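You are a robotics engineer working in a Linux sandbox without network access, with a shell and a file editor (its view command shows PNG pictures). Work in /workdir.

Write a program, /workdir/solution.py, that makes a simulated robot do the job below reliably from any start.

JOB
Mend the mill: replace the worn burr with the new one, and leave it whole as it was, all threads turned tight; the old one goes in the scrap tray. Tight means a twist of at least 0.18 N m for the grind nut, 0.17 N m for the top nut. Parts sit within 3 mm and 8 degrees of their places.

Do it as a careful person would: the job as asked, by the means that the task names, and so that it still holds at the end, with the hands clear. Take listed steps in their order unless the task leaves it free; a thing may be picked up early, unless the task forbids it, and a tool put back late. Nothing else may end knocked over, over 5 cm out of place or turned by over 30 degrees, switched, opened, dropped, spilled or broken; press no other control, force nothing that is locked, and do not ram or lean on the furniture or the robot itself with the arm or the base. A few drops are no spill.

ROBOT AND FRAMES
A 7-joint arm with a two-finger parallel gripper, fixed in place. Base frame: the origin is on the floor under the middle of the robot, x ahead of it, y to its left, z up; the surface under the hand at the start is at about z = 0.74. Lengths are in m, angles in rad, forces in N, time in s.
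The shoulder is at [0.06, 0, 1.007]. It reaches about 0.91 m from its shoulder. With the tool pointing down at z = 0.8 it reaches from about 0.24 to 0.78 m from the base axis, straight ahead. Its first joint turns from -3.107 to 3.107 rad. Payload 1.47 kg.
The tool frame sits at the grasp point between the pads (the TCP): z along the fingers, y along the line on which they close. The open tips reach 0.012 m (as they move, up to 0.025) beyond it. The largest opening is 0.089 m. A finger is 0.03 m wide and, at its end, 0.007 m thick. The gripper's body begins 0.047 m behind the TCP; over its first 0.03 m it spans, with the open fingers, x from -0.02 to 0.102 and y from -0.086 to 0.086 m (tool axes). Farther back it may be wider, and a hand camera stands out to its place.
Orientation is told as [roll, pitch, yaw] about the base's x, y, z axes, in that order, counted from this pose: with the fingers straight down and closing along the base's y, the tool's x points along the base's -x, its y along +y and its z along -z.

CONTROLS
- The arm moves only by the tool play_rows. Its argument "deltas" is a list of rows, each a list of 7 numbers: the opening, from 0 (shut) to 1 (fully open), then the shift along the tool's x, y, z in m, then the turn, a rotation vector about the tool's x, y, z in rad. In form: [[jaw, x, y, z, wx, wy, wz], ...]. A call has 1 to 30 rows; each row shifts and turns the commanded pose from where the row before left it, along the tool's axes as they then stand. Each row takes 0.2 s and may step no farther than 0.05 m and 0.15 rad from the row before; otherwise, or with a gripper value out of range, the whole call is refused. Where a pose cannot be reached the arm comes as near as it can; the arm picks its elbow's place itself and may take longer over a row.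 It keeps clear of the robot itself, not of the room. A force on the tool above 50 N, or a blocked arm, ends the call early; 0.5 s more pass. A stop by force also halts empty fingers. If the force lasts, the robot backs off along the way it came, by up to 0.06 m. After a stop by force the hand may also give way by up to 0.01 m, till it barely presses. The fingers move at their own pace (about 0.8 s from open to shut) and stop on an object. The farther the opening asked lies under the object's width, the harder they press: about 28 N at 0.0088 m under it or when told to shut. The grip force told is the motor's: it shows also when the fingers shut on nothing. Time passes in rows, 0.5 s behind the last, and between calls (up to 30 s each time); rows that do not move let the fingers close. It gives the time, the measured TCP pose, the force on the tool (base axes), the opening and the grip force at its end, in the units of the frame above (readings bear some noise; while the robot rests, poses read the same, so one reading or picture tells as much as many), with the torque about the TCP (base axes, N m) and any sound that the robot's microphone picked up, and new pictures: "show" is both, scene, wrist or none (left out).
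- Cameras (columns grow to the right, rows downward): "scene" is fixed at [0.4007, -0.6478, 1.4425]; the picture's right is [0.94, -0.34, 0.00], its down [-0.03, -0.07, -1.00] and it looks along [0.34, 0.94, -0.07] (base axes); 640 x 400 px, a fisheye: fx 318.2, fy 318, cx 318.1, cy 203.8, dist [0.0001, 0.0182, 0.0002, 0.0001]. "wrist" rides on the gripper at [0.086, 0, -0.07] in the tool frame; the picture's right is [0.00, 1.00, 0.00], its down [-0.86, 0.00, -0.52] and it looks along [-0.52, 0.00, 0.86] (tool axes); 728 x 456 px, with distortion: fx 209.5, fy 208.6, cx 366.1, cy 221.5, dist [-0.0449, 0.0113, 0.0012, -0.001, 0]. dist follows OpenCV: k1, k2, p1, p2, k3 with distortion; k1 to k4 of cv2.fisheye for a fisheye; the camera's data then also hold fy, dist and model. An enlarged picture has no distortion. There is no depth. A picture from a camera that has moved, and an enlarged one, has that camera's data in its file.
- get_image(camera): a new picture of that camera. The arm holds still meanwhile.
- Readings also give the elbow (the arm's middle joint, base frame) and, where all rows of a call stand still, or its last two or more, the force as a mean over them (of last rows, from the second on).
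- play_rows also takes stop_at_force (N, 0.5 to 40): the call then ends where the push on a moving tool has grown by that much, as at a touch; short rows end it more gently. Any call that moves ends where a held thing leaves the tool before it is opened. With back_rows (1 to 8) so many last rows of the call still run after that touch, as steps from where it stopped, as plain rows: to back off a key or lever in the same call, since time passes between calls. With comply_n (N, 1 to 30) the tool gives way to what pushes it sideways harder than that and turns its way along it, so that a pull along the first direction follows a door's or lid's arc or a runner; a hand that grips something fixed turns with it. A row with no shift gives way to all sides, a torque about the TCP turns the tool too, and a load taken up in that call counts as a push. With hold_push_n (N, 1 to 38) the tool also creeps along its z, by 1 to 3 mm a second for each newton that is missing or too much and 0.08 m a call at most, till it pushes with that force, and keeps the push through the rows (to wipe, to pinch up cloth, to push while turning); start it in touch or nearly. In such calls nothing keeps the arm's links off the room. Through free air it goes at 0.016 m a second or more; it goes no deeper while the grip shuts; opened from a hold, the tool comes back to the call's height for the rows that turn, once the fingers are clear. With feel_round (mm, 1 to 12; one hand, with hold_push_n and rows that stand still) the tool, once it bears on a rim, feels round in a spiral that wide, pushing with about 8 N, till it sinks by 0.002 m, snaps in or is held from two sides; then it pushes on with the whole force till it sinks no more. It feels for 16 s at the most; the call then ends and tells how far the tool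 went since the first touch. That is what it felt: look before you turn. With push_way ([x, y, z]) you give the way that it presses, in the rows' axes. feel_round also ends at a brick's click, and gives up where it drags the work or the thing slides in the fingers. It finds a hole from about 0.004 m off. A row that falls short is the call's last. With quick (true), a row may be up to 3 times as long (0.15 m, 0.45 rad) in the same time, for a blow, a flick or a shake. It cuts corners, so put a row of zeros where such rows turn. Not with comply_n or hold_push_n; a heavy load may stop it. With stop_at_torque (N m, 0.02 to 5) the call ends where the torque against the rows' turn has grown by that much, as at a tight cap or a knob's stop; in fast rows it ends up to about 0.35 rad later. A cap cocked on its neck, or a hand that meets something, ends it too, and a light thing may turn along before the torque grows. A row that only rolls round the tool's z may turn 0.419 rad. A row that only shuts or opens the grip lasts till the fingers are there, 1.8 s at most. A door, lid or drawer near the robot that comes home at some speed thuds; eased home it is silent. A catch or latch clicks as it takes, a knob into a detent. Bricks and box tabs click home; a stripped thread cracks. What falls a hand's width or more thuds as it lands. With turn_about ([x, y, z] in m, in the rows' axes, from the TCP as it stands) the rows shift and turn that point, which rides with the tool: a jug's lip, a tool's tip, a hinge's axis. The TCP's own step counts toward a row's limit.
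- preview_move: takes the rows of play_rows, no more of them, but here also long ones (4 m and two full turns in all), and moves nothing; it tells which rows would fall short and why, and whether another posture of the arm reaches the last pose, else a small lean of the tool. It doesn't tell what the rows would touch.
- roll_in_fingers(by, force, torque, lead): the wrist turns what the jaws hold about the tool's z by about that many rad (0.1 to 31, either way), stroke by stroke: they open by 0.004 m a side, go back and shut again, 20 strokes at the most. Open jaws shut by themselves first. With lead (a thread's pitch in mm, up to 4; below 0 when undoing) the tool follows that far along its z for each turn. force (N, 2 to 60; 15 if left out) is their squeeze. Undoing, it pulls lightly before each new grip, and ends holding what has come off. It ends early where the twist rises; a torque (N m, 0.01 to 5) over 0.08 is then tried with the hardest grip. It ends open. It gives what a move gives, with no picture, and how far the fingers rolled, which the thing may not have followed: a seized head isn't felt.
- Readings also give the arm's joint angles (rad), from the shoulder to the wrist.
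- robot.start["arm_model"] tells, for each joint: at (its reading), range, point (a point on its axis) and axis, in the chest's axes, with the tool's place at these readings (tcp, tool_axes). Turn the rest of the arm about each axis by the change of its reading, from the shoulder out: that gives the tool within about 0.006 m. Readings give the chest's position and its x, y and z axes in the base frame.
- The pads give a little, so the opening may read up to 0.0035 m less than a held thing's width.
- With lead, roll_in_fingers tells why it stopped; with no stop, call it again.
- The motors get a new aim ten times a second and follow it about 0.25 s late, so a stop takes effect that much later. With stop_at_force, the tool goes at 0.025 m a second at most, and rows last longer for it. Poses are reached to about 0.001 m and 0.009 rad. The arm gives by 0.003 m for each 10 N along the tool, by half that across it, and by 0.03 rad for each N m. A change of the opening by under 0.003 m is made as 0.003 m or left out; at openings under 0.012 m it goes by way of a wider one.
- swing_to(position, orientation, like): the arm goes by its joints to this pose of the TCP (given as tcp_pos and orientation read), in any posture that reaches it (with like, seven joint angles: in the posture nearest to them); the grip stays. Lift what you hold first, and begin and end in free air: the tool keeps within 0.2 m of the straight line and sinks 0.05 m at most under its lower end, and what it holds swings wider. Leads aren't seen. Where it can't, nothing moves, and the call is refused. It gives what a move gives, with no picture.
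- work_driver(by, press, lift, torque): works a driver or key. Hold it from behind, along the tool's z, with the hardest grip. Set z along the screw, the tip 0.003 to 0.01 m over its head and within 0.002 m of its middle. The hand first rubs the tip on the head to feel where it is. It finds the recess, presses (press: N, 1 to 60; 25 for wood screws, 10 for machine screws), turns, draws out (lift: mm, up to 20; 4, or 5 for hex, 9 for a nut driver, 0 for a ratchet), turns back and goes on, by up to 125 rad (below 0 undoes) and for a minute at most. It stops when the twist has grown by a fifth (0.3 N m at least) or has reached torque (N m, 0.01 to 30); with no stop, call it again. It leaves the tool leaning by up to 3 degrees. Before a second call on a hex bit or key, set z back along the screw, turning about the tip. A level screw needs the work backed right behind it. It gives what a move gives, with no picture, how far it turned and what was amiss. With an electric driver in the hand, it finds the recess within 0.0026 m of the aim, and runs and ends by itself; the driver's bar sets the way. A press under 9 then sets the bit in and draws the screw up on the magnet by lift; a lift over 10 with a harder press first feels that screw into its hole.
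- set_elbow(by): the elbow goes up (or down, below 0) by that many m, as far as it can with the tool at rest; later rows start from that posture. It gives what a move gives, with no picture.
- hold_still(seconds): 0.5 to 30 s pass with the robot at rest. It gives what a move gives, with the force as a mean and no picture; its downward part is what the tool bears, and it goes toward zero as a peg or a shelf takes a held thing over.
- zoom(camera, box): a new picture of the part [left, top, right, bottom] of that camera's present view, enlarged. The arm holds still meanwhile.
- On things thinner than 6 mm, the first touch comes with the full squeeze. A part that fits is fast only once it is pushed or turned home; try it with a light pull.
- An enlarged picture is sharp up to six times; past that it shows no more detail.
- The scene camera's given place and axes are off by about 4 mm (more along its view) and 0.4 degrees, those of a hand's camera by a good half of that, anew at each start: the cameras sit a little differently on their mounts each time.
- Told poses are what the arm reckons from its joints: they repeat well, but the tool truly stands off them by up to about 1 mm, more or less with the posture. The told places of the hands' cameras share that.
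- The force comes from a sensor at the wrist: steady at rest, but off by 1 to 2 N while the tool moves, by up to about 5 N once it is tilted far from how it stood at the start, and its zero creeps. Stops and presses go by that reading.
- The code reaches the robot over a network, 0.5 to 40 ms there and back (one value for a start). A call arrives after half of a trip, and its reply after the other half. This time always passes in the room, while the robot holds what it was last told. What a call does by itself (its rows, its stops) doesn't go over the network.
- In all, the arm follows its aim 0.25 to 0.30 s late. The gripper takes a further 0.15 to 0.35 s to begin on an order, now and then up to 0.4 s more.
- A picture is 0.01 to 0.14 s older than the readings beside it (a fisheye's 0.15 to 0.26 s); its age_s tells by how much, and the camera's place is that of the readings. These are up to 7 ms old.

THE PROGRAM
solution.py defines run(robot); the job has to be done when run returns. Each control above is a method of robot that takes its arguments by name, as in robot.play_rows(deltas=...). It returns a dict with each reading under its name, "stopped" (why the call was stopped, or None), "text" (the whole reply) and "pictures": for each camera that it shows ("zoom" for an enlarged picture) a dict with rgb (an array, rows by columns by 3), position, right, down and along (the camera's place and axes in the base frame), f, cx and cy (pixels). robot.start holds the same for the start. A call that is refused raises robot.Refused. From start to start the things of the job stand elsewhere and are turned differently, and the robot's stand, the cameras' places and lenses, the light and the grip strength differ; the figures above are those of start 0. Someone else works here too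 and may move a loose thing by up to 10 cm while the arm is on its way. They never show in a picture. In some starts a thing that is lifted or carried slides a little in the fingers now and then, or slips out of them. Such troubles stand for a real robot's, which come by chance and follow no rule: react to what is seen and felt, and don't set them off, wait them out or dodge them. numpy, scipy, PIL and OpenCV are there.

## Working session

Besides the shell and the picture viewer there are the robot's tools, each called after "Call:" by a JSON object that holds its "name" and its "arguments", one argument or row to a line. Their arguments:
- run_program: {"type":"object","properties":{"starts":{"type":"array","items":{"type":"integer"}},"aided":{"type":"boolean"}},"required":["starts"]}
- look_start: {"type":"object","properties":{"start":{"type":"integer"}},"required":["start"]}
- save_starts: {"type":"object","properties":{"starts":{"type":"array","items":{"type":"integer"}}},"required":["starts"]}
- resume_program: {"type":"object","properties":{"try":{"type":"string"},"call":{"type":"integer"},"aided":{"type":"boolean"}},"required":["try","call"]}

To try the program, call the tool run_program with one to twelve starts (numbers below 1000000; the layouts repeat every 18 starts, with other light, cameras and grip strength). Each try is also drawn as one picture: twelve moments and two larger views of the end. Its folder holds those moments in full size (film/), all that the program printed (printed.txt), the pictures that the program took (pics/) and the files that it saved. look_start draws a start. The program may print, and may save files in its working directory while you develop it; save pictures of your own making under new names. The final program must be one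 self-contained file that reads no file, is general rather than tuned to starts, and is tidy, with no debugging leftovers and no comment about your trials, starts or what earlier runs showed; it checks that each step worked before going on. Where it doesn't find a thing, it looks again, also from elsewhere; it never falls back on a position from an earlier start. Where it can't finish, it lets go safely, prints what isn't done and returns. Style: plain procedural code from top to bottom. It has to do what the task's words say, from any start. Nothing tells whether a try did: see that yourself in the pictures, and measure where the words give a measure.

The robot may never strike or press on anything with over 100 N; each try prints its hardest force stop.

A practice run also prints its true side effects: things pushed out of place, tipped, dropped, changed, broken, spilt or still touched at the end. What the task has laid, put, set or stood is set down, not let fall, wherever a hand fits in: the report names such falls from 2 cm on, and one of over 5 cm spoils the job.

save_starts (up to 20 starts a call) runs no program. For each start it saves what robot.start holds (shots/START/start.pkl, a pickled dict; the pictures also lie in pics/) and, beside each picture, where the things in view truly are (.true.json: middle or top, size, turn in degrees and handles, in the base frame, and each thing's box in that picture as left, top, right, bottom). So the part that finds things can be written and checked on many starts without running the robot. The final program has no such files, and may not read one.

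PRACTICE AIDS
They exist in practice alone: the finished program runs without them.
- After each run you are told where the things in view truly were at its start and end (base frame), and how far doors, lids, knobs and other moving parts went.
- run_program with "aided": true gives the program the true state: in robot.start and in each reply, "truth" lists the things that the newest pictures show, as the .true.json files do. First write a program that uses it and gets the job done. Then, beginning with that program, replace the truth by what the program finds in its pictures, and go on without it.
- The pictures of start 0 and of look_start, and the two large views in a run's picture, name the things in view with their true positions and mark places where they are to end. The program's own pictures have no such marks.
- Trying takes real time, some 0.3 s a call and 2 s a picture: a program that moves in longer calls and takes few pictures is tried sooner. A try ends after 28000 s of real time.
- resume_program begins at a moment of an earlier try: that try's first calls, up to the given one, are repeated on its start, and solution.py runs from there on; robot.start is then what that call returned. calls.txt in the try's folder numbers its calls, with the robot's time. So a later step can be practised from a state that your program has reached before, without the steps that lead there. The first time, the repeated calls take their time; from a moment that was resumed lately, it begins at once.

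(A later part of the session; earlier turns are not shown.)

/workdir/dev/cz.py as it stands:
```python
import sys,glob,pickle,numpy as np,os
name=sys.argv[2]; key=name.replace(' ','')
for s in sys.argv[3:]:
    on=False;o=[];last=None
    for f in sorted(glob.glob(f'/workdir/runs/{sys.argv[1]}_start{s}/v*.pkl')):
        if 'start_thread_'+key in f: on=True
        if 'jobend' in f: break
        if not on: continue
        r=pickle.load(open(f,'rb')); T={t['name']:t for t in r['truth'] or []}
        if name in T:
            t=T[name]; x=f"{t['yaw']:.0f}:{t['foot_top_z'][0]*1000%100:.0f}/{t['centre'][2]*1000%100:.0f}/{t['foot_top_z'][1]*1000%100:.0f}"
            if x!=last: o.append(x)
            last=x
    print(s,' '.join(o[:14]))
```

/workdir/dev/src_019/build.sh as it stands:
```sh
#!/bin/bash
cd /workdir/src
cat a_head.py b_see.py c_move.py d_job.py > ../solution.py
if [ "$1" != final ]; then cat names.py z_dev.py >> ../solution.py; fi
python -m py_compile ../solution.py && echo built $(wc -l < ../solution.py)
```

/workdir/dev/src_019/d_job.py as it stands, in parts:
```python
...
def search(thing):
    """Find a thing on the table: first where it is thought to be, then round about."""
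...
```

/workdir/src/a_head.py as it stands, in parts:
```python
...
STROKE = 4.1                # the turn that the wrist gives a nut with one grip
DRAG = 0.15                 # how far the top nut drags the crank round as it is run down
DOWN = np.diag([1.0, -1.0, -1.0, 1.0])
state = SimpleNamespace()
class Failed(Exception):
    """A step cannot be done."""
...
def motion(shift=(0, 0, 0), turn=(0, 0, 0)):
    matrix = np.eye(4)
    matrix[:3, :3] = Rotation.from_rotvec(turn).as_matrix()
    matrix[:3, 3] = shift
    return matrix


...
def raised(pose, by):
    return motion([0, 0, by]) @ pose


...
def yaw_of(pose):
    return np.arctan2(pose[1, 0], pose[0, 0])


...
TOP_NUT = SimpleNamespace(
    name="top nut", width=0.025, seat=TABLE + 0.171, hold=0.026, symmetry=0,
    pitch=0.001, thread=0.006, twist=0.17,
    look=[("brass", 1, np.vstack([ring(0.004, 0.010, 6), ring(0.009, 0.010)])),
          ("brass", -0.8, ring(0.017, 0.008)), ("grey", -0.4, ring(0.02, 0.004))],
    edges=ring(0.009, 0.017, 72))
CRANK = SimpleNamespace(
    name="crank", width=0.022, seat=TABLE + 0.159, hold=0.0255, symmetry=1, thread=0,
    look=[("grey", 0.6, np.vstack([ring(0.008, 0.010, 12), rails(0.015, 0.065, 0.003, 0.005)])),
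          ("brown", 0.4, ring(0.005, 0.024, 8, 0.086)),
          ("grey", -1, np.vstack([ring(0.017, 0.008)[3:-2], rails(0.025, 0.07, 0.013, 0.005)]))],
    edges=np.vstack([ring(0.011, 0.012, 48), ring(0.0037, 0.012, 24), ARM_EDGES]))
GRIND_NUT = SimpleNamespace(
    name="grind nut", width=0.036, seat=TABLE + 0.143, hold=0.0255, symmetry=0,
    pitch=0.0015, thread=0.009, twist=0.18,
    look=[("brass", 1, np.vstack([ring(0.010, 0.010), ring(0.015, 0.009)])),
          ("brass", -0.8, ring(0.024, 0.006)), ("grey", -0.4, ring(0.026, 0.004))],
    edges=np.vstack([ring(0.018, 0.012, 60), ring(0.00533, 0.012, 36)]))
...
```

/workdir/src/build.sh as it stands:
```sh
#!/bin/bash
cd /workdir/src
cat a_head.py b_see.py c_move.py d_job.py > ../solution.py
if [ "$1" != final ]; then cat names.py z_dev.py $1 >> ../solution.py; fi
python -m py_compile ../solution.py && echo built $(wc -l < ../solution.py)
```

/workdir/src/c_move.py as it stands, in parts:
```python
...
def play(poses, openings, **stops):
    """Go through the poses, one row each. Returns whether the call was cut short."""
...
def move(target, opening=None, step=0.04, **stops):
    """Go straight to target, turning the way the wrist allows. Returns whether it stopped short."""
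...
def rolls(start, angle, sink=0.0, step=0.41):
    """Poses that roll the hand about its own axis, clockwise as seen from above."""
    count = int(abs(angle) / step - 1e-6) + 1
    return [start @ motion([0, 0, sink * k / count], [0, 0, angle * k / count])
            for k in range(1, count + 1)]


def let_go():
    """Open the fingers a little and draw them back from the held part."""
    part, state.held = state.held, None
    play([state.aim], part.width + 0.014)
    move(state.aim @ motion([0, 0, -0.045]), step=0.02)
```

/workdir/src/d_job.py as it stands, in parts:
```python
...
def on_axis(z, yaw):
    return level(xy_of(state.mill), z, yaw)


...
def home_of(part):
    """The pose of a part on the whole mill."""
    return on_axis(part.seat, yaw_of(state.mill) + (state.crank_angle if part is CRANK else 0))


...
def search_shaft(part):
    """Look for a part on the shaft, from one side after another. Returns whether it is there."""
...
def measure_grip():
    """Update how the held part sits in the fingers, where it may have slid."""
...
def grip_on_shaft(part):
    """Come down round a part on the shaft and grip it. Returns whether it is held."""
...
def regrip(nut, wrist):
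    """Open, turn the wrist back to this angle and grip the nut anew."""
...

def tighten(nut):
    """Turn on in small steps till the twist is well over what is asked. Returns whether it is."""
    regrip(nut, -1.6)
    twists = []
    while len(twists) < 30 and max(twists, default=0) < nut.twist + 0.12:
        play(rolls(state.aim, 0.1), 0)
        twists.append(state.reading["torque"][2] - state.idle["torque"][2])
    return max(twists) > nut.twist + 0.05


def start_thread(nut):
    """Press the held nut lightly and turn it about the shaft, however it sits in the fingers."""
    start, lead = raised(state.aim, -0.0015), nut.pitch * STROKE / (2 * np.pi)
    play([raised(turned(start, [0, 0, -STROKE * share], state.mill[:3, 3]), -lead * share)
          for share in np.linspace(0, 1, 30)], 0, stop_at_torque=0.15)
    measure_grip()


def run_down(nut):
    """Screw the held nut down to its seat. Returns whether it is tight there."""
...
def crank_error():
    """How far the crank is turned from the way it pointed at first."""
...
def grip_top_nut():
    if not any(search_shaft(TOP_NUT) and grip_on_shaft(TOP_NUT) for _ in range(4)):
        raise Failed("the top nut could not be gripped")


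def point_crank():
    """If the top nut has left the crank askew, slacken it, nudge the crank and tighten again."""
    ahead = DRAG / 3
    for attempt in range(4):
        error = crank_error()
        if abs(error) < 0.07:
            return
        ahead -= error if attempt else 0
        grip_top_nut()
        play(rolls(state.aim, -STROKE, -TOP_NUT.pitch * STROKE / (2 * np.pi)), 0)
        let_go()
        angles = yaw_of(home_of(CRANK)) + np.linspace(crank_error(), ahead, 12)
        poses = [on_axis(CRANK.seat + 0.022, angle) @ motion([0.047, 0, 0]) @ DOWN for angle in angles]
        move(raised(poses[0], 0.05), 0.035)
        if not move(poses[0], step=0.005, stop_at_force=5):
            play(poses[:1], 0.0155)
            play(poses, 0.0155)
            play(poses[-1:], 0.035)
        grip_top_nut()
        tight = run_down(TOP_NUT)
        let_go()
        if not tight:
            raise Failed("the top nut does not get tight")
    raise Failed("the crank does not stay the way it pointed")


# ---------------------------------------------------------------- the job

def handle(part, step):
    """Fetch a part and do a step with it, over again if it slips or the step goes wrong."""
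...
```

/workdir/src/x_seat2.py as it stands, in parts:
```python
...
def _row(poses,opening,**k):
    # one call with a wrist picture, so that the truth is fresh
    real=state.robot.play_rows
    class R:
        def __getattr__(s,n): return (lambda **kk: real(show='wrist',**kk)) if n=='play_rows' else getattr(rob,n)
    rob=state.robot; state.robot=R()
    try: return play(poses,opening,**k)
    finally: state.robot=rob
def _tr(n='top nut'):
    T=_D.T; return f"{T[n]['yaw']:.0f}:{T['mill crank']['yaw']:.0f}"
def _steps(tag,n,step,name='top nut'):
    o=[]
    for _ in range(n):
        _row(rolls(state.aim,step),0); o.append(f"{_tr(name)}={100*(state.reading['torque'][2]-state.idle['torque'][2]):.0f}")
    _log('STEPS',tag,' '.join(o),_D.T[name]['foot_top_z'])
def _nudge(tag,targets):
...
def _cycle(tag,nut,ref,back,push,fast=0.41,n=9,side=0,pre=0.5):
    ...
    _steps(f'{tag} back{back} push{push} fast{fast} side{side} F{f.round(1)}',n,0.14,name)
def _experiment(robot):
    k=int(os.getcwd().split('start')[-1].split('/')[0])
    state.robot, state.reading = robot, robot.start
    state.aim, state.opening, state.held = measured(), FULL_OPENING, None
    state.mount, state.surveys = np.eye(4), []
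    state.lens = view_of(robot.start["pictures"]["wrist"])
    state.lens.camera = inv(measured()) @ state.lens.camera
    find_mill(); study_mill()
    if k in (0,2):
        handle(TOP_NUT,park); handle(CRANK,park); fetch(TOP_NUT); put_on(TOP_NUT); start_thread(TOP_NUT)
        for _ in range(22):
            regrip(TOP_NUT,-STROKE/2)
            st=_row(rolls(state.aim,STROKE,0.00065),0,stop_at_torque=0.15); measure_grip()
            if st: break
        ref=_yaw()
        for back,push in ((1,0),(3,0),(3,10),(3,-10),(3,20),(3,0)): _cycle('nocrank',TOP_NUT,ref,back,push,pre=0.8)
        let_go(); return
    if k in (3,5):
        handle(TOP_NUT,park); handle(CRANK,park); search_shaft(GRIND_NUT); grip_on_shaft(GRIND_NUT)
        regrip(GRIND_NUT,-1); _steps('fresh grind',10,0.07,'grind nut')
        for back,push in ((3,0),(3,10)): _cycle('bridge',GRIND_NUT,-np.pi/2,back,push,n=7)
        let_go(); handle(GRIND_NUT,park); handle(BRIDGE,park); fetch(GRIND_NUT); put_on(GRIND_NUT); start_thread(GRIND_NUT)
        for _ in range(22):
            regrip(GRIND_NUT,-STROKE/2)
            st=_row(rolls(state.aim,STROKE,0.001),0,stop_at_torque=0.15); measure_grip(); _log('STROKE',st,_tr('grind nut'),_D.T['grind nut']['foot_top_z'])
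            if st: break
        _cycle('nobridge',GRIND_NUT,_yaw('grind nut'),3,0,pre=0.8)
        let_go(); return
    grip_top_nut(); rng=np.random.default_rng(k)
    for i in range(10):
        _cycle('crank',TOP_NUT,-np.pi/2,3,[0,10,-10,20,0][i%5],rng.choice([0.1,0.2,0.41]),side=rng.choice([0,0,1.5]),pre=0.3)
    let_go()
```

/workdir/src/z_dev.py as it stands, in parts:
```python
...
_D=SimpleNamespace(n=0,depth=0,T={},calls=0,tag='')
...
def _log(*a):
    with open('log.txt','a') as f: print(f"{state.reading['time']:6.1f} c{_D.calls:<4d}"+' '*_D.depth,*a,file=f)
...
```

```bash
cd /workdir; for s in 0 2 3 5 4 22 6 7; do echo "== $s"; grep -h "STEPS\|NUDGE\|STROKE T" runs/023_start$s/log.txt | cut -c20- | sed 's/back3 //; s/  */ /g'; done
```

```text
== 0
nocrank back1 push0 fast0.41 side0 F[-0.2 -0.4 0.2] 157:-62=1 149:-62=2 141:-62=1 133:-62=1 125:-62=6 117:-62=11 110:-62=21 110:-62=10 107:-62=22 [0.911, 0.93]
nocrank push0 fast0.41 side0 F[-2.6 1.3 0.9] 156:-62=2 148:-62=2 140:-62=0 132:-62=1 124:-62=4 116:-62=13 109:-62=20 101:-62=24 100:-62=18 [0.911, 0.93]
nocrank push10 fast0.41 side0 F[-4.5 1.9 5.5] 156:-62=2 148:-62=3 140:-62=2 132:-62=2 124:-62=6 116:-62=13 109:-62=21 101:-62=25 100:-62=19 [0.911, 0.93]
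nocrank push-10 fast0.41 side0 F[ 0. 0.1 -8.5] 157:-62=1 149:-62=0 141:-62=1 133:-62=2 125:-62=4 117:-62=11 109:-62=19 101:-62=23 100:-62=17 [0.911, 0.93]
nocrank push20 fast0.41 side0 F[-5.9 2.3 9.1] 157:-62=2 149:-62=1 141:-62=1 133:-62=2 125:-62=5 117:-62=13 110:-62=19 109:-62=13 109:-62=5 [0.911, 0.93]
nocrank push0 fast0.41 side0 F[ 0.4 1. -0.2] 156:-62=1 148:-62=1 140:-62=3 132:-62=1 124:-62=4 116:-62=12 108:-62=20 100:-62=20 100:-62=16 [0.911, 0.93]
== 2
nocrank back1 push0 fast0.41 side0 F[2.9 1.9 0. ] 151:-62=2 144:-62=1 136:-62=2 128:-62=3 120:-62=0 112:-62=11 105:-62=17 105:-62=7 101:-62=22 [0.911, 0.93]
nocrank push0 fast0.41 side0 F[-5.8 0.7 1.5] 152:-62=2 144:-62=2 135:-62=2 128:-62=0 119:-62=4 112:-62=9 104:-62=18 100:-62=16 100:-62=1 [0.911, 0.93]
nocrank push10 fast0.41 side0 F[-5.6 1. 7.2] 152:-62=3 143:-62=3 136:-62=3 128:-62=2 120:-62=2 112:-62=9 104:-62=16 102:-62=14 102:-62=1 [0.911, 0.93]
nocrank push-10 fast0.41 side0 F[-4.8 1. -4.3] 151:-62=2 143:-62=2 135:-62=1 127:-62=2 119:-62=3 111:-62=12 103:-62=20 99:-62=20 99:-62=9 [0.911, 0.93]
nocrank push20 fast0.41 side0 F[-9.9 -0.3 10.3] 152:-62=3 144:-62=2 136:-62=2 128:-62=2 120:-62=3 112:-62=9 105:-62=16 105:-62=12 105:-62=10 [0.911, 0.93]
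nocrank push0 fast0.41 side0 F[-3.1 -0.6 -0.1] 148:-62=2 139:-62=-2 131:-62=3 123:-62=3 116:-62=8 108:-62=13 100:-62=23 92:-62=27 92:-62=17 [0.911, 0.93]
== 3
fresh grind -94:-62=12 -98:-62=14 -102:-62=20 -105:-62=30 -105:-62=26 -105:-62=16 -105:-62=9 -106:-62=32 -110:-62=45 -112:-62=62 [0.883, 0.895]
bridge push0 fast0.41 side0 F[-0.8 0. 0.2] -73:-62=3 -81:-62=1 -89:-62=-1 -97:-62=15 -102:-62=11 -102:-62=9 -109:-62=42 [0.883, 0.895]
bridge push10 fast0.41 side0 F[ 0.5 -0.9 4.4] -76:-62=1 -84:-62=3 -92:-62=7 -100:-62=16 -104:-62=20 -104:-62=5 -108:-62=45 [0.883, 0.895]
 True 89:-62 [0.883, 0.895]
nobridge push0 fast0.41 side0 F[-0.6 2.2 0.2] 128:-62=3 120:-62=2 112:-62=2 104:-62=3 96:-62=9 88:-62=16 86:-62=4 79:-62=24 74:-62=50 [0.883, 0.895]
== 5
fresh grind -94:-62=11 -98:-62=18 -102:-62=23 -105:-62=31 -105:-62=23 -105:-62=17 -106:-62=8 -106:-62=32 -109:-62=44 -112:-62=60 [0.883, 0.895]
bridge push0 fast0.41 side0 F[0. 0.5 0.1] -72:-62=-3 -80:-62=1 -88:-62=3 -96:-62=7 -101:-62=19 -102:-62=18 -109:-62=43 [0.883, 0.895]
bridge push10 fast0.41 side0 F[-1.9 -0.4 5.5] -75:-62=0 -84:-62=2 -91:-62=7 -99:-62=20 -104:-62=20 -104:-62=5 -108:-62=43 [0.883, 0.895]
 True 94:-62 [0.883, 0.895]
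nobridge push0 fast0.41 side0 F[ 5.4 -0.9 -0.3] 134:-62=4 126:-62=4 118:-62=3 110:-62=4 102:-62=4 95:-62=11 87:-62=18 79:-62=24 75:-62=53 [0.883, 0.895]
== 4
crank push0 fast0.41 side1.5 F[-3.4 0. 0.1] -81:-57=5 -88:-57=4 -96:-58=6 -104:-59=4 -110:-59=8 -111:-59=12 -118:-60=18 -125:-60=22 -132:-61=24 [0.91, 0.929]
crank push10 fast0.41 side0.0 F[-1.8 0.2 3.8] -90:-59=17 -90:-59=18 -90:-59=9 -90:-59=33 -90:-59=26 -90:-59=17 -90:-59=3 -90:-59=37 -90:-59=22 [0.911, 0.93]
crank push-10 fast0.41 side1.5 F[ 0.4 0. -8.1] -99:-57=14 -107:-57=9 -115:-58=8 -123:-58=14 -129:-59=21 -136:-59=22 -143:-60=23 -149:-60=27 -149:-61=22 [0.91, 0.929]
crank push20 fast0.41 side0.0 F[ 0.7 -0.5 3.7] -75:-61=11 -75:-61=32 -75:-61=29 -75:-61=19 -75:-61=4 -75:-61=40 -75:-61=22 -75:-61=13 -75:-61=19 [0.911, 0.93]
crank push0 fast0.2 side0.0 F[ 3.6 1. -0.2] -88:-58=3 -95:-59=-5 -103:-59=2 -111:-59=10 -119:-59=13 -127:-60=16 -129:-60=16 -129:-60=2 -132:-60=19 [0.91, 0.929]
crank push0 fast0.1 side0.0 F[0. 1.5 0.1] -82:-59=20 -82:-59=10 -82:-59=34 -82:-59=23 -82:-59=12 -82:-59=5 -82:-59=37 -82:-59=19 -82:-59=12 [0.911, 0.93]
crank push10 fast0.2 side1.5 F[-5. -0.5 5.3] -81:-57=1 -88:-57=9 -97:-58=5 -104:-58=7 -109:-58=8 -110:-59=6 -118:-59=14 -125:-59=17 -132:-60=20 [0.91, 0.929]
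crank push-10 fast0.2 side0.0 F[ 4. 1.8 -7.9] -91:-59=9 -91:-59=19 -91:-59=7 -91:-59=24 -91:-59=25 -91:-59=15 -91:-59=1 -91:-59=32 -91:-59=24 [0.911, 0.93]
crank push20 fast0.41 side1.5 F[-6. 0. 8.9] -99:-57=6 -107:-57=15 -114:-58=9 -122:-58=21 -129:-59=20 -136:-59=22 -143:-60=25 -149:-60=23 -149:-61=19 [0.91, 0.929]
crank push0 fast0.1 side0.0 F[0. 0.9 0.2] -75:-61=9 -75:-61=30 -75:-61=28 -75:-61=16 -75:-60=0 -75:-61=37 -75:-60=23 -75:-60=13 -75:-60=11 [0.911, 0.93]
== 22
crank push0 fast0.41 side0.0 F[ 0.1 0.6 -0.2] -80:-56=3 -88:-57=4 -96:-57=6 -104:-58=6 -112:-59=12 -114:-59=-2 -117:-59=11 -125:-60=13 -132:-60=9 [0.91, 0.929]
crank push10 fast0.2 side0.0 F[-2.1 1.3 3.7] -90:-59=5 -91:-59=22 -91:-59=10 -91:-59=29 -91:-59=27 -91:-59=17 -91:-59=2 -91:-59=35 -91:-59=26 [0.911, 0.93]
crank push-10 fast0.41 side0.0 F[-0.5 -0.2 -7.6] -128:-57=15 -135:-58=19 -142:-58=24 -148:-59=29 -149:-59=17 -150:-60=12 -150:-60=5 -150:-60=26 -151:-61=21 [0.91, 0.929]
crank push20 fast0.1 side0.0 F[-0.5 0.7 5.9] -76:-59=13 -76:-59=23 -76:-59=29 -76:-59=19 -76:-59=9 -76:-59=35 -76:-59=28 -76:-59=17 -76:-59=12 [0.911, 0.93]
crank push0 fast0.1 side0.0 F[0.1 0.1 0. ] -87:-59=2 -93:-59=25 -93:-59=13 -93:-59=20 -93:-59=28 -93:-59=22 -93:-59=12 -93:-59=27 -93:-59=22 [0.911, 0.93]
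crank push0 fast0.1 side1.5 F[-6. 0.8 1.9] -99:-57=7 -107:-58=7 -114:-58=11 -122:-59=15 -129:-59=16 -137:-60=22 -143:-60=26 -149:-61=29 -150:-61=20 [0.91, 0.929]
crank push10 fast0.1 side1.5 F[-1.3 -1. 4.1] -81:-59=20 -81:-59=5 -81:-59=33 -81:-59=26 -81:-59=18 -81:-59=9 -81:-59=37 -81:-59=25 -81:-59=14 [0.911, 0.93]
crank push-10 fast0.1 side1.5 F[-2.7 0.6 -4.7] -81:-58=3 -89:-59=15 -89:-59=4 -89:-59=38 -89:-59=26 -89:-59=14 -89:-59=9 -89:-59=34 -89:-59=25 [0.911, 0.93]
crank push20 fast0.1 side0.0 F[0. 0.2 3.1] -75:-61=9 -75:-61=30 -75:-61=28 -75:-61=17 -75:-60=3 -75:-61=37 -75:-60=25 -75:-60=15 -75:-60=22 [0.911, 0.93]
crank push0 fast0.1 side0.0 F[0. 0. 0.] -71:-61=12 -75:-61=31 -75:-61=29 -75:-61=19 -75:-61=7 -75:-61=36 -75:-61=25 -75:-61=16 -75:-61=13 [0.911, 0.93]
== 6
crank push0 fast0.2 side0.0 F[0. 0.1 0.1] -81:-57=3 -88:-57=9 -96:-58=3 -104:-58=4 -112:-59=8 -119:-59=12 -126:-60=16 -133:-60=20 -140:-61=27 [0.91, 0.929]
crank push10 fast0.2 side0.0 F[-0.5 -0.6 3.6] -76:-59=32 -76:-59=29 -76:-59=19 -76:-59=6 -76:-59=36 -76:-59=26 -76:-59=15 -76:-59=13 -76:-59=34 [0.911, 0.93]
crank push-10 fast0.41 side0.0 F[ 0.1 -0.4 -8.9] -88:-59=14 -88:-59=14 -88:-59=34 -88:-59=24 -88:-59=15 -88:-59=23 -88:-59=31 -88:-59=21 -88:-59=10 [0.911, 0.93]
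crank push20 fast0.2 side0.0 F[-4.4 0.6 6.7] -81:-57=5 -88:-58=5 -96:-58=8 -104:-58=5 -111:-59=10 -119:-59=15 -125:-60=19 -133:-60=23 -140:-60=24 [0.91, 0.929]
crank push0 fast0.2 side1.5 F[-5.7 -0.7 1.3] -92:-57=5 -100:-58=7 -107:-58=5 -114:-59=11 -116:-59=8 -119:-59=13 -126:-60=18 -132:-60=23 -140:-60=25 [0.91, 0.929]
crank push0 fast0.1 side0.0 F[ 0. -0.1 0.4] -77:-59=28 -77:-59=29 -77:-59=19 -77:-59=8 -77:-59=36 -77:-59=29 -77:-59=16 -77:-59=8 -77:-59=37 [0.911, 0.93]
crank push10 fast0.2 side1.5 F[-6.1 -0.2 5.6] -95:-59=4 -95:-59=12 -95:-59=17 -95:-59=31 -95:-59=22 -95:-59=11 -95:-59=28 -95:-59=30 -95:-59=16 [0.911, 0.93]
crank push-10 fast0.41 side0.0 F[ 0.3 0. -6.8] -87:-59=12 -87:-59=13 -87:-59=32 -87:-59=20 -87:-59=13 -87:-59=25 -87:-59=31 -87:-59=22 -87:-59=8 [0.911, 0.93]
crank push20 fast0.41 side1.5 F[-6.4 -0.7 8.2] -79:-57=6 -87:-57=9 -95:-57=8 -103:-58=8 -111:-58=9 -118:-59=19 -125:-59=19 -132:-60=21 -139:-60=21 [0.91, 0.929]
crank push0 fast0.2 side0.0 F[ 0. -0.1 -0.1] -91:-59=19 -91:-59=7 -91:-59=33 -91:-59=27 -91:-59=16 -91:-59=5 -91:-59=33 -91:-59=22 -91:-59=14 [0.911, 0.93]
== 7
crank push0 fast0.41 side0.0 F[0.1 0. 0.3] -81:-57=4 -88:-57=5 -96:-58=3 -104:-58=4 -107:-59=2 -114:-59=9 -121:-60=11 -128:-60=19 -136:-60=24 [0.91, 0.929]
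crank push10 fast0.41 side1.5 F[-8.1 -1.5 6. ] -85:-59=12 -85:-59=7 -85:-59=37 -85:-59=25 -85:-59=15 -85:-59=16 -85:-59=35 -85:-59=25 -85:-59=14 [0.911, 0.93]
crank push-10 fast0.2 side1.5 F[-4.3 -0.9 -6.3] -83:-57=7 -91:-57=8 -98:-58=8 -102:-58=5 -107:-58=4 -114:-59=12 -121:-59=16 -128:-59=16 -135:-60=21 [0.91, 0.929]
crank push20 fast0.41 side0.0 F[-5.1 -0.6 9.2] -91:-59=14 -91:-59=13 -91:-59=14 -91:-59=31 -91:-59=25 -91:-59=15 -91:-59=23 -91:-59=30 -91:-59=22 [0.911, 0.93]
crank push0 fast0.1 side0.0 F[-0.4 -0.8 0.2] -76:-59=4 -76:-59=39 -76:-59=23 -76:-59=15 -76:-59=18 -76:-59=31 -76:-59=19 -76:-59=13 -76:-59=25 [0.911, 0.93]
crank push0 fast0.1 side1.5 F[-4.3 -1.6 1.6] -91:-59=15 -91:-59=15 -91:-59=13 -91:-59=33 -91:-59=23 -91:-59=14 -91:-59=24 -91:-59=30 -91:-59=21 [0.911, 0.93]
crank push10 fast0.41 side0.0 F[-0.2 -1.4 3.6] -87:-59=21 -87:-59=11 -87:-59=31 -87:-59=30 -87:-59=15 -87:-59=4 -87:-59=39 -87:-59=25 -87:-59=16 [0.911, 0.93]
crank push-10 fast0.2 side1.5 F[-3.9 -1.2 -6. ] -81:-58=3 -89:-58=5 -96:-59=6 -100:-59=7 -107:-59=12 -114:-59=13 -121:-60=20 -128:-60=21 -135:-61=23 [0.91, 0.929]
crank push20 fast0.1 side1.5 F[-0.1 -2.3 5.9] -72:-61=29 -75:-61=35 -75:-61=23 -75:-61=16 -75:-61=27 -75:-61=33 -75:-61=24 -75:-61=11 -75:-61=33 [0.911, 0.93]
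crank push0 fast0.1 side0.0 F[ 0.3 -3.7 0.1] -72:-60=21 -75:-60=37 -75:-60=26 -75:-60=13 -75:-60=20 -75:-60=31 -75:-60=20 -75:-60=11 -75:-60=28 [0.911, 0.93]
```

```bash
cd /workdir; python dev/cz.py 023 'grind nut' 3 5; python dev/cz.py 023 'top nut' 0 2; grep -h "STROKE" runs/023_start3/log.txt
```

```text
3 -159:91/97/3 -35:90/96/2 90:89/95/1 -145:88/94/0 -20:87/93/99 105:86/92/98 -130:85/91/97 -5:84/90/96 119:83/89/95 120:83/89/95 89:83/89/95 -99:84/90/96 136:83/89/95 128:83/89/95
5 -159:91/97/3 -35:90/96/2 90:89/95/1 -145:88/94/0 -20:87/93/99 107:86/92/98 -129:85/91/97 -4:84/90/96 120:83/89/95 94:83/89/95 -94:84/90/96 142:83/89/95 134:83/89/95 126:83/89/95
0 -133:16/25/35 -8:15/25/34 118:15/24/34 -118:14/23/33 7:13/23/32 132:13/22/32 -103:12/22/31 22:11/21/30 148:11/20/30 119:11/20/30 176:11/20/30 165:11/20/30 157:11/20/30 149:11/20/30
2 -141:16/25/35 -16:15/25/34 110:15/24/34 -125:14/24/33 -125:14/23/33 -1:13/23/32 125:13/22/32 -110:12/22/31 15:11/21/30 143:11/20/30 114:11/20/30 171:11/20/30 160:11/20/30 151:11/20/30
 485.2 c361  STROKE False -35:-62 [0.89, 0.902]
 495.6 c367  STROKE False 90:-62 [0.889, 0.901]
 505.5 c373  STROKE False -145:-62 [0.888, 0.9]
 515.8 c379  STROKE False -20:-62 [0.887, 0.899]
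 525.9 c385  STROKE False 105:-62 [0.886, 0.898]
 535.9 c391  STROKE False -130:-62 [0.885, 0.897]
 545.9 c397  STROKE False -5:-62 [0.884, 0.896]
 555.9 c403  STROKE False 120:-62 [0.883, 0.895]
 564.4 c409  STROKE True 89:-62 [0.883, 0.895]
```

```bash
cd /workdir/src; python - <<'E'
s=open('x_seat2.py').read()
head=s[:s.index("    if k in (0,2):")]
body='''    if k in (0,2):
        for force in (6,15,30):
            grip_top_nut(); regrip(TOP_NUT,-1.6); _steps('tight',14,0.1); let_go()
            e=crank_error(); pose=on_axis(CRANK.seat+0.035,yaw_of(home_of(CRANK))+e)@motion([0.047,0,0])@DOWN
            move(raised(pose,0.05),0); move(raised(pose,0.005),step=0.005,stop_at_force=5); move(raised(pose,-0.02),step=0.002,stop_at_force=force)
            _row([state.aim]*3,0); _log('PRESS',force,state.reading['force'],_tr(),_D.T['mill crank']); move(raised(pose,0.05))
            _nudge('pressed',[5,0])
        grip_top_nut(); regrip(TOP_NUT,1.6); _steps('loose',20,-0.1); let_go()
        return
    if k in (3,5):
        handle(TOP_NUT,park); handle(CRANK,park); search_shaft(GRIND_NUT); grip_on_shaft(GRIND_NUT)
        for n in (8,16,30):
            regrip(GRIND_NUT,-1); _steps('grind tight',n,0.05,'grind nut')
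            regrip(GRIND_NUT,1); _steps('grind loose',16,-0.05,'grind nut')
        let_go(); return
    grip_top_nut(); j=k
    for i in range(10):
        _cycle('crank',TOP_NUT,-np.pi/2,3,0,0.1,n=5,pre=0.3)
        if _D.T['top nut']['yaw']<-102: continue
        j+=1
        if j%3==2:
            let_go(); _nudge('stuck',[5,-2,2]); grip_top_nut(); regrip(TOP_NUT,-1); _steps('after nudge',8,0.1)
        regrip(TOP_NUT,1); _steps('loose',[6,16,16][j%3],-0.05)
        regrip(TOP_NUT,-1); _steps('again',16,0.07)
    let_go()
'''
open('x_seat3.py','w').write(head+body)
E
./build.sh x_seat3.py
```

```text
built 1246
```

Call:
{"name": "run_program", "arguments": {
  "starts": [0,3,4,6,7],
  "aided": true
}}

```text
start 0: the program ran to its end; ended at 264 s after 262 calls; force stops 0; side effects: none; picture: runs/024_start0/film.png
truly, at the start (base frame, m): new burr middle [0.682, -0.027, 0.757], turned -99.0 degrees; bearing bridge middle [0.635, -0.17, 0.874], turned -90.0 degrees; mill crank middle [0.66, -0.206, 0.917], turned -55.0 degrees; grind nut middle [0.635, -0.17, 0.889], turned -90.0 degrees; top nut middle [0.635, -0.17, 0.92], turned -90.0 degrees; worn burr middle [0.635, -0.17, 0.848], turned -90.0 degrees; mill scrap top [0.665, -0.43, 0.744], turned -90.0 degrees; hand coffee mill middle [0.635, -0.17, 0.831], turned -90.0 degrees
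truly, at the end (base frame, m): new burr middle [0.682, -0.027, 0.757], turned -99.0 degrees; bearing bridge middle [0.635, -0.17, 0.874], turned -90.0 degrees; mill crank middle [0.663, -0.204, 0.916], turned -51.0 degrees; grind nut middle [0.635, -0.17, 0.889], turned -90.0 degrees; top nut middle [0.635, -0.17, 0.92], turned -144.0 degrees; worn burr middle [0.635, -0.17, 0.848], turned -90.0 degrees; mill scrap top [0.665, -0.43, 0.744], turned -90.0 degrees; hand coffee mill middle [0.635, -0.17, 0.831], turned -90.0 degrees; coffee mill drawer middle [0.624, -0.17, 0.77], slid to 0.0 (shut 0.0, open 0.06); scrap tray middle [0.665, -0.43, 0.752], turned -90.0 degrees; leaflet middle [0.895, 0.12, 0.873], turned -85.0 degrees
truly, parts that move: coffee mill drawer slides from 0 (shut) to 60 (open) mm: 0 at the start, 0 to 0 on the way, 0 at the end

start 3: the program ran to its end; ended at 414 s after 367 calls; force stops 0; side effects: none; picture: runs/024_start3/film.png
truly, at the start (base frame, m): new burr middle [0.587, 0.193, 0.757], turned -77.0 degrees; bearing bridge middle [0.635, 0.03, 0.874], turned -90.0 degrees; mill crank middle [0.66, -0.006, 0.917], turned -55.0 degrees; grind nut middle [0.635, 0.03, 0.889], turned -90.0 degrees; top nut middle [0.635, 0.03, 0.92], turned -90.0 degrees; worn burr middle [0.635, 0.03, 0.848], turned -90.0 degrees; mill scrap top [0.665, -0.23, 0.744], turned -90.0 degrees; hand coffee mill middle [0.635, 0.03, 0.831], turned -90.0 degrees
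truly, at the end (base frame, m): new burr middle [0.587, 0.193, 0.757], turned -77.0 degrees; bearing bridge middle [0.635, 0.03, 0.874], turned -90.0 degrees; mill crank middle [0.487, -0.179, 0.758], turned -62.0 degrees; grind nut middle [0.635, 0.03, 0.889], turned -85.0 degrees; top nut middle [0.395, 0.021, 0.749], turned 62.0 degrees; worn burr middle [0.635, 0.03, 0.848], turned -90.0 degrees; mill scrap top [0.665, -0.23, 0.744], turned -90.0 degrees; hand coffee mill middle [0.635, 0.03, 0.831], turned -90.0 degrees; coffee mill drawer middle [0.624, 0.03, 0.77], slid to 0.0 (shut 0.0, open 0.06); scrap tray middle [0.665, -0.23, 0.752], turned -90.0 degrees; leaflet middle [0.81, 0.353, 0.873], turned -105.0 degrees
truly, parts that move: coffee mill drawer slides from 0 (shut) to 60 (open) mm: 0 at the start, 0 to 0 on the way, 0 at the end
the top nut slipped out of the fingers; looking for it
the top nut slipped out of the fingers; looking for it

start 4: the program ran to its end; ended at 717 s after 664 calls; force stops 0; side effects: none; picture: runs/024_start4/film.png
truly, at the start (base frame, m): new burr middle [0.507, 0.195, 0.757], turned -100.0 degrees; bearing bridge middle [0.685, 0.08, 0.874], turned -90.0 degrees; mill crank middle [0.71, 0.044, 0.917], turned -55.0 degrees; grind nut middle [0.685, 0.08, 0.889], turned -90.0 degrees; top nut middle [0.685, 0.08, 0.92], turned -90.0 degrees; worn burr middle [0.685, 0.08, 0.848], turned -90.0 degrees; mill scrap top [0.715, -0.18, 0.744], turned -90.0 degrees
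truly, at the end (base frame, m): new burr middle [0.507, 0.195, 0.757], turned -100.0 degrees; bearing bridge middle [0.685, 0.08, 0.874], turned -90.0 degrees; mill crank middle [0.707, 0.042, 0.916], turned -60.0 degrees; grind nut middle [0.685, 0.08, 0.889], turned -90.0 degrees; top nut middle [0.685, 0.08, 0.92], turned -75.0 degrees; worn burr middle [0.685, 0.08, 0.848], turned -90.0 degrees; mill scrap top [0.715, -0.18, 0.744], turned -90.0 degrees; hand coffee mill middle [0.685, 0.08, 0.831], turned -90.0 degrees; coffee mill drawer middle [0.674, 0.08, 0.77], slid to 0.0 (shut 0.0, open 0.06); scrap tray middle [0.715, -0.18, 0.752], turned -90.0 degrees; leaflet middle [0.933, 0.42, 0.873], turned -94.0 degrees
truly, parts that move: coffee mill drawer slides from 0 (shut) to 60 (open) mm: 0 at the start, 0 to 0 on the way, 0 at the end

start 6: the program ran to its end; ended at 592 s after 548 calls; force stops 0; side effects: none; picture: runs/024_start6/film.png
truly, at the start (base frame, m): new burr middle [0.404, 0.027, 0.757], turned -36.0 degrees; bearing bridge middle [0.635, -0.02, 0.874], turned -90.0 degrees; mill crank middle [0.66, -0.056, 0.917], turned -55.0 degrees; grind nut middle [0.635, -0.02, 0.889], turned -90.0 degrees; top nut middle [0.635, -0.02, 0.92], turned -90.0 degrees; worn burr middle [0.635, -0.02, 0.848], turned -90.0 degrees; mill scrap top [0.665, -0.28, 0.744], turned -90.0 degrees
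truly, at the end (base frame, m): new burr middle [0.404, 0.027, 0.757], turned -36.0 degrees; bearing bridge middle [0.635, -0.02, 0.874], turned -90.0 degrees; mill crank middle [0.657, -0.058, 0.916], turned -61.0 degrees; grind nut middle [0.635, -0.02, 0.889], turned -90.0 degrees; top nut middle [0.635, -0.02, 0.92], turned -75.0 degrees; worn burr middle [0.635, -0.02, 0.848], turned -90.0 degrees; mill scrap top [0.665, -0.28, 0.744], turned -90.0 degrees; hand coffee mill middle [0.635, -0.02, 0.831], turned -90.0 degrees; coffee mill drawer middle [0.624, -0.02, 0.77], slid to 0.0 (shut 0.0, open 0.06); scrap tray middle [0.665, -0.28, 0.752], turned -90.0 degrees
truly, parts that move: coffee mill drawer slides from 0 (shut) to 60 (open) mm: 0 at the start, 0 to 0 on the way, 0 at the end

start 7: the program ran to its end; ended at 664 s after 627 calls; force stops 0; side effects: none; picture: runs/024_start7/film.png
truly, at the start (base frame, m): new burr middle [0.783, 0.003, 0.757], turned 65.0 degrees; bearing bridge middle [0.635, 0.03, 0.874], turned -90.0 degrees; mill crank middle [0.66, -0.006, 0.917], turned -55.0 degrees; grind nut middle [0.635, 0.03, 0.889], turned -90.0 degrees; top nut middle [0.635, 0.03, 0.92], turned -90.0 degrees; worn burr middle [0.635, 0.03, 0.848], turned -90.0 degrees; mill scrap top [0.665, -0.23, 0.744], turned -90.0 degrees
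truly, at the end (base frame, m): new burr middle [0.783, 0.003, 0.757], turned 65.0 degrees; bearing bridge middle [0.635, 0.03, 0.874], turned -90.0 degrees; mill crank middle [0.657, -0.008, 0.916], turned -61.0 degrees; grind nut middle [0.635, 0.03, 0.889], turned -90.0 degrees; top nut middle [0.635, 0.03, 0.92], turned -75.0 degrees; worn burr middle [0.635, 0.03, 0.848], turned -90.0 degrees; mill scrap top [0.665, -0.23, 0.744], turned -90.0 degrees; hand coffee mill middle [0.635, 0.03, 0.831], turned -90.0 degrees; coffee mill drawer middle [0.624, 0.03, 0.77], slid to 0.0 (shut 0.0, open 0.06); scrap tray middle [0.665, -0.23, 0.752], turned -90.0 degrees; leaflet middle [0.801, 0.376, 0.873], turned -91.0 degrees
truly, parts that move: coffee mill drawer slides from 0 (shut) to 60 (open) mm: 0 at the start, 0 to 0 on the way, 0 at the end
```

```bash
cd /workdir; for s in 0 3; do echo "== $s"; grep -h "STEPS\|NUDGE\|PRESS" runs/024_start$s/log.txt | cut -c14- | sed 's/back3 //; s/  */ /g' | cut -c1-420; done;  for s in 4 6; do echo "== $s"; grep -h "STEPS\|NUDGE\|PRESS" runs/024_start$s/log.txt | cut -c14- | sed 's/back3 push0 fast0.1 side0//; s/  */ /g; s/STEPS//; s/\[0.91.*//' | head -17; done
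```

```text
== 0
STEPS tight -96:-56=10 -101:-57=4 -107:-57=5 -113:-58=8 -119:-59=13 -124:-59=10 -129:-60=19 -134:-60=20 -139:-61=24 -144:-61=24 -149:-62=25 -153:-62=28 -153:-62=21 -154:-63=18 [0.91, 0.929]
PRESS 6 [0.1, 0.6, 0.9] -152:-62 {'name': 'mill crank', 'centre': [0.656, -0.209, 0.916], 'size': [0.11, 0.026, 0.036], 'yaw': -62.0, 'tilt': 0, 'foot_top_z': [0.898, 0.934], 'n': 31}
NUDGE pressed -152:-61 -151:-60=-11 -149:-58=-19 -147:-56=-20 -145:-54=-15 -144:-52=-15 -142:-50=-14 -143:-52=1 -144:-53=5 -146:-55=5
STEPS tight -147:-56=25 -147:-56=14 -148:-57=9 -148:-57=8 -148:-57=14 -150:-58=28 -151:-58=19 -151:-59=20 -151:-59=14 -152:-59=7 -152:-59=22 -154:-60=30 -155:-60=12 -155:-60=17 [0.91, 0.929]
PRESS 15 [0.1, 0.3, 0.3] -155:-60 {'name': 'mill crank', 'centre': [0.657, -0.208, 0.916], 'size': [0.11, 0.026, 0.036], 'yaw': -60.0, 'tilt': 0, 'foot_top_z': [0.898, 0.934], 'n': 63}
NUDGE pressed -155:-60 -154:-59=-21 -152:-57=-16 -151:-56=-18 -149:-54=-23 -147:-52=-14 -145:-50=-13 -147:-52=3 -148:-53=4 -149:-55=7
STEPS tight -150:-56=27 -151:-56=20 -151:-57=19 -152:-57=11 -152:-57=4 -152:-57=24 -153:-58=27 -154:-59=22 -154:-59=18 -154:-59=12 -154:-59=13 -155:-59=31 -155:-60=25 -156:-60=19 [0.91, 0.929]
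PRESS 30 [-8.3, 2.9, 18.6] -156:-60 {'name': 'mill crank', 'centre': [0.657, -0.208, 0.916], 'size': [0.11, 0.026, 0.036], 'yaw': -60.0, 'tilt': 0, 'foot_top_z': [0.898, 0.934], 'n': 95}
NUDGE pressed -156:-60 -154:-59=-11 -153:-57=-16 -151:-55=-17 -150:-54=-15 -148:-52=-14 -147:-51=-13 -148:-52=4 -149:-53=7 -151:-55=6
STEPS loose -150:-55=-29 -150:-55=-22 -149:-54=-22 -149:-54=-16 -149:-54=-12 -149:-54=-23 -148:-54=-32 -148:-53=-23 -147:-53=-17 -147:-53=-14 -147:-53=-7 -147:-53=-31 -146:-52=-32 -146:-52=-21 -146:-52=-18 -146:-52=-12 -145:-52=-19 -145:-51=-36 -144:-51=-26 -144:-51=-15 [0.91, 0.929]
== 3
STEPS grind tight -93:-62=5 -96:-62=12 -98:-62=12 -101:-62=22 -104:-62=30 -105:-62=29 -105:-62=25 -105:-62=18 [0.883, 0.895]
STEPS grind loose -103:-62=-23 -100:-62=-18 -97:-62=-2 -94:-62=6 -91:-62=5 -88:-62=1 -85:-62=2 -82:-62=-2 -79:-62=-3 -77:-62=-2 -74:-62=-3 -71:-62=-3 -68:-62=0 -65:-62=0 -62:-62=-2 -59:-62=-4 [0.883, 0.895]
STEPS grind tight -63:-62=0 -65:-62=-1 -68:-62=3 -71:-62=3 -74:-62=3 -77:-62=4 -79:-62=4 -82:-62=4 -85:-62=4 -88:-62=1 -91:-62=4 -94:-62=5 -96:-62=16 -99:-62=21 -102:-62=24 -105:-62=30 [0.883, 0.895]
STEPS grind loose -102:-62=-16 -100:-62=-18 -96:-62=-2 -94:-62=-9 -91:-62=1 -88:-62=-3 -85:-62=-1 -82:-62=-4 -79:-62=0 -76:-62=2 -74:-62=1 -71:-62=0 -68:-62=-4 -65:-62=-3 -62:-62=-3 -59:-62=2 [0.883, 0.895]
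STEPS grind tight -62:-62=3 -65:-62=-3 -68:-62=3 -70:-62=3 -73:-62=4 -76:-62=3 -79:-62=3 -82:-62=1 -85:-62=1 -88:-62=2 -90:-62=6 -93:-62=9 -96:-62=6 -99:-62=19 -102:-62=17 -104:-62=30 -105:-62=25 -105:-62=23 -105:-62=18 -105:-62=8 -105:-62=32 -107:-62=38 -109:-62=47 -111:-62=53 -113:-62=57 -114:-62=55 -114:-62=47 -114:-62=39 -114:-62=37 -114:-62=29 [0.883, 0.895]
STEPS grind loose -114:-62=-29 -114:-62=-22 -114:-62=-19 -114:-62=-6 -114:-62=-10 -114:-62=-47 -111:-62=-48 -108:-62=-29 -105:-62=-8 -102:-62=-21 -99:-62=-4 -96:-62=-11 -94:-62=-4 -90:-62=-1 -88:-62=3 -85:-62=4 [0.883, 0.895]
== 4
 crank F[4.3 0.6 0.1] -80:-57=5 -88:-57=7 -96:-58=5 -103:-59=-5 -108:-59=1 
 crank F[0.5 0.4 0.1] -68:-61=22 -75:-61=30 -75:-61=30 -75:-61=18 -75:-61=4 
NUDGE stuck -75:-61 -75:-59=-2 -75:-57=-2 -75:-56=-3 -75:-54=-15 -75:-52=-14 -75:-51=-19 -75:-52=16 -75:-54=9 -75:-55=6 -75:-57=-2 -75:-56=-7 -75:-54=-14
 after nudge -75:-54=25 -75:-54=31 -75:-54=24 -75:-54=18 -75:-54=11 -75:-54=22 -75:-54=36 -75:-54=27 
 loose -75:-54=-26 -75:-54=-22 -75:-54=-20 -75:-54=-16 -75:-54=-10 -75:-54=-5 -75:-54=-21 -75:-53=-29 -72:-53=-5 -69:-53=-5 -66:-53=-7 -63:-53=-5 -60:-53=-4 -57:-53=-4 -54:-53=-4 -51:-53=-3 
 again -55:-53=1 -59:-53=3 -63:-53=3 -67:-53=3 -71:-54=4 -75:-54=5 -79:-54=7 -82:-55=4 -86:-55=6 -90:-55=5 -95:-56=7 -98:-56=5 -103:-57=6 -107:-57=7 -110:-58=7 -114:-58=9 
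 crank F[-0.1 -0.1 0.1] -71:-60=1 -75:-60=31 -75:-60=29 -75:-60=20 -75:-60=3 
 loose -74:-60=-25 -74:-60=-21 -74:-60=-20 -74:-60=-14 -74:-60=-13 -74:-60=-6 
 again -74:-60=25 -75:-60=38 -75:-60=33 -75:-60=27 -75:-60=24 -75:-60=19 -75:-60=11 -75:-60=9 -75:-60=29 -75:-60=38 -75:-60=28 -75:-60=25 -75:-60=20 -75:-60=16 -75:-60=7 -75:-60=23 
 crank F[-1.7 0.1 -0.2] -68:-60=26 -75:-61=32 -75:-61=30 -75:-61=14 -75:-61=6 
 loose -73:-60=-27 -69:-59=-25 -67:-59=-23 -64:-59=-21 -61:-59=-3 -58:-59=-4 -55:-59=-2 -52:-59=-2 -49:-59=-3 -46:-59=-4 -44:-59=-4 -41:-59=-3 -38:-59=-3 -35:-59=-3 -32:-59=-3 -29:-59=-3 
 again -33:-59=2 -37:-59=3 -41:-60=4 -45:-60=1 -49:-60=2 -53:-60=2 -57:-60=2 -61:-60=3 -65:-60=2 -69:-60=3 -69:-60=24 -69:-60=17 -69:-60=13 -69:-60=11 -72:-60=7 -74:-60=27 
 crank F[ 0.3 -0.1 -0.1] -87:-59=27 -87:-59=15 -87:-59=7 -87:-59=33 -87:-59=22 
NUDGE stuck -87:-59 -87:-58=-7 -87:-56=-15 -87:-54=-14 -87:-52=-20 -87:-51=-24 -87:-52=19 -87:-53=18 -87:-55=14 -87:-57=11 -87:-56=-14 -87:-54=-19
 after nudge -87:-54=13 -87:-54=10 -87:-54=26 -87:-54=31 -87:-54=24 -87:-54=17 -87:-54=10 -87:-54=18 
 loose -87:-54=-6 -87:-54=-10 -87:-54=-22 -87:-54=-34 -83:-53=-7 -81:-53=-7 -77:-53=-8 -75:-53=-8 -72:-53=-8 -69:-53=-6 -66:-52=-6 -63:-52=-4 -61:-52=-6 -58:-52=-3 -55:-52=-3 -52:-52=-4 
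 again -56:-52=3 -60:-52=7 -64:-53=4 -68:-53=6 -72:-53=6 -76:-53=6 -80:-54=7 -83:-54=7 -87:-54=11 -91:-55=14 -96:-55=8 -100:-56=10 -104:-56=1 -107:-57=10 -112:-58=10 -115:-58=11 
== 6
 crank F[ 0. -0.2 0.2] -81:-57=3 -89:-57=2 -96:-58=9 -104:-59=6 -112:-59=9 
 crank F[ 0.3 -0.5 0.3] -75:-61=34 -75:-61=24 -75:-61=11 -75:-61=4 -75:-61=34 
 loose -73:-60=-27 -70:-60=-26 -67:-59=-24 -64:-59=-21 -61:-59=-2 -58:-59=-3 -55:-59=-2 -53:-59=-4 -50:-59=-3 -47:-59=-3 -44:-59=-2 -41:-59=-3 -38:-59=-2 -35:-59=-4 -32:-59=-2 -29:-59=-2 
 again -34:-59=2 -38:-59=3 -41:-59=3 -45:-60=4 -50:-60=2 -53:-60=3 -58:-60=3 -61:-60=2 -66:-60=3 -69:-60=9 -69:-60=12 -69:-60=16 -71:-60=25 -74:-61=25 -75:-61=39 -75:-61=30 
 crank F[ 0.1 -0.4 0. ] -86:-59=12 -86:-59=18 -86:-59=30 -86:-59=19 -86:-59=13 
NUDGE stuck -86:-59 -86:-57=-5 -86:-55=-13 -86:-54=-15 -86:-52=-21 -86:-50=-23 -86:-51=20 -86:-53=13 -86:-55=11 -86:-57=8 -86:-55=-13 -86:-53=-17
 after nudge -86:-53=20 -86:-53=40 -86:-53=28 -86:-53=16 -86:-53=14 -86:-53=16 -86:-54=37 -86:-54=28 
 loose -86:-53=-25 -86:-53=-21 -86:-53=-18 -86:-54=-12 -86:-54=-7 -86:-54=-18 -86:-53=-28 -85:-53=-11 -82:-53=-10 -79:-53=-8 -76:-53=-7 -74:-52=-10 -70:-52=-8 -68:-52=-9 -65:-52=-6 -62:-52=-5 
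 again -66:-52=5 -70:-52=8 -74:-53=5 -78:-53=8 -82:-53=7 -86:-54=8 -90:-54=8 -94:-55=7 -98:-55=16 -101:-56=16 -105:-57=8 -109:-57=7 -113:-58=9 -117:-58=11 -118:-59=11 -119:-59=7 
 crank F[ 0.3 -0.5 -0.4] -75:-61=36 -75:-61=28 -75:-61=17 -75:-61=5 -75:-61=36 
 loose -73:-60=-28 -70:-60=-25 -68:-59=-24 -65:-59=-20 -61:-59=-3 -58:-59=-3 
 again -62:-59=2 -66:-60=2 -67:-60=8 -67:-60=15 -70:-60=3 -72:-60=26 -75:-61=31 -75:-61=31 -75:-61=27 -75:-61=22 -75:-61=18 -75:-61=12 -75:-61=7 -75:-61=24 -75:-61=37 -75:-60=28 
 crank F[-0.3 -1.1 0.2] -81:-59=3 -81:-59=37 -81:-59=26 -81:-59=16 -81:-59=13 
 loose -79:-59=-28 -76:-59=-2 -73:-59=-5 -70:-59=-3 -67:-59=-4 -64:-59=-3 -62:-59=-3 -59:-59=-3 -56:-59=-3 -53:-59=-4 -50:-59=-4 -47:-59=-4 -45:-59=-3 -42:-59=-4 -39:-59=-3 -36:-59=-5 
 again -39:-59=3 -44:-59=4 -48:-59=4 -52:-59=2 -56:-59=3 -60:-60=4 -64:-60=3 -67:-60=25 -67:-60=21 -67:-60=15 -67:-60=5 -69:-60=3 -71:-60=27 -74:-61=25 -75:-61=39 -75:-61=31 
 crank F[ 0.8 -1.8 -0.1] -75:-61=33 -75:-61=27 -75:-61=15 -75:-61=6 -75:-61=36 
NUDGE stuck -75:-61 -75:-59=-1 -75:-57=-8 -75:-56=-12 -75:-54=-12 -75:-52=-16 -75:-50=-18 -75:-51=14 -75:-53=10 -75:-55=6 -75:-57=2 -75:-55=-9 -75:-53=-12
```

```bash
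cd /workdir/src; python - <<'E'
import re
s=open('d_job.py').read()
a=s.index("def tighten(nut):"); b=s.index("def start_thread(nut):")
s=s[:a]+'''def tighten(nut):
    """Turn on in steps till the twist has twice been well over what is asked.

    Returns whether it has.
    """
    regrip(nut, -STROKE / 2)
    firm = 0
    for _ in range(12):
        play(rolls(state.aim, nut.step), 0)
        firm += state.reading["torque"][2] - state.idle["torque"][2] > nut.twist + 0.05
        if firm == 2:
            return True
    return False


'''+s[b:]
a=s.index("def point_crank():"); b=s.index("# ---------------------------------------------------------------- the job")
s=s[:a]+'''def nudge_crank(start, end):
    """Take the crank by its arm and turn it from one angle to another, counted from its place."""
    poses = [on_axis(CRANK.seat + 0.022, yaw_of(home_of(CRANK)) + angle)
             @ motion([0.047, 0, 0]) @ DOWN for angle in np.linspace(start, end, 8)]
    move(raised(poses[0], 0.05), 0.035)
    if not move(poses[0], step=0.005, stop_at_force=5):
        play(poses[:1], 0)
        play(poses, 0)
        play(poses[-1:], 0.035)


def point_crank():
    """While the top nut has dragged the crank askew, turn it back and tighten the nut anew."""
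    for _ in range(6):
        error = crank_error()
        if abs(error) < 0.055:
            return
        nudge_crank(error, DRAG / 3)
        grip_top_nut()
        # A nut that has caught on the crank feels tight too early; a short turn back frees it.
        play(rolls(state.aim, -0.5), 0)
        tight = tighten(TOP_NUT) or run_down(TOP_NUT)
        let_go()
        if not tight:
            raise Failed("the top nut does not get tight")
    if abs(crank_error()) > 0.13:
        raise Failed("the crank does not stay the way it pointed")


'''+s[b:]
open('d_job.py','w').write(s)
s=open('a_head.py').read()
s=s.replace("pitch=0.001, thread=0.006, twist=0.17,","pitch=0.001, thread=0.006, twist=0.17, step=0.33,").replace("pitch=0.0015, thread=0.009, twist=0.18,","pitch=0.0015, thread=0.009, twist=0.18, step=0.11,")
open('a_head.py','w').write(s)
s=open('x_seat2.py').read()
head=s[:s.index("    if k in (0,2):")]
head=head.replace("def _experiment(robot):",'''_tighten=tighten
def tighten(nut):
    n0=sum(1 for _ in open('moves.txt')); r=_tighten(nut)
    import re
    T=[eval(re.search(r' T(\\[.*?\\])',l)[1])[2] for l in list(open('moves.txt'))[n0+3:]]
    _row([state.aim],0.036); _log('TIGHT',r,_tr(),T); return r
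_ce=crank_error
def crank_error():
    e=_ce(); _log('ERR',round(np.degrees(e),1),_tr()); return e
def _experiment(robot):''')
body='''    for i in range(3):
        grip_top_nut()
        for _ in range(4):
            play(rolls(state.aim,-STROKE,-0.00065),0); measure_grip(); regrip(TOP_NUT,STROKE/2)
        let_go(); nudge_crank(crank_error(),[DRAG,DRAG,0][i]); grip_top_nut(); _log('BEGIN',_tr())
        run_down(TOP_NUT); let_go(); point_crank(); _log('DONE',_tr())
'''
open('x_point.py','w').write(head+body)
E
./build.sh x_point.py
```

```text
built 1244
```

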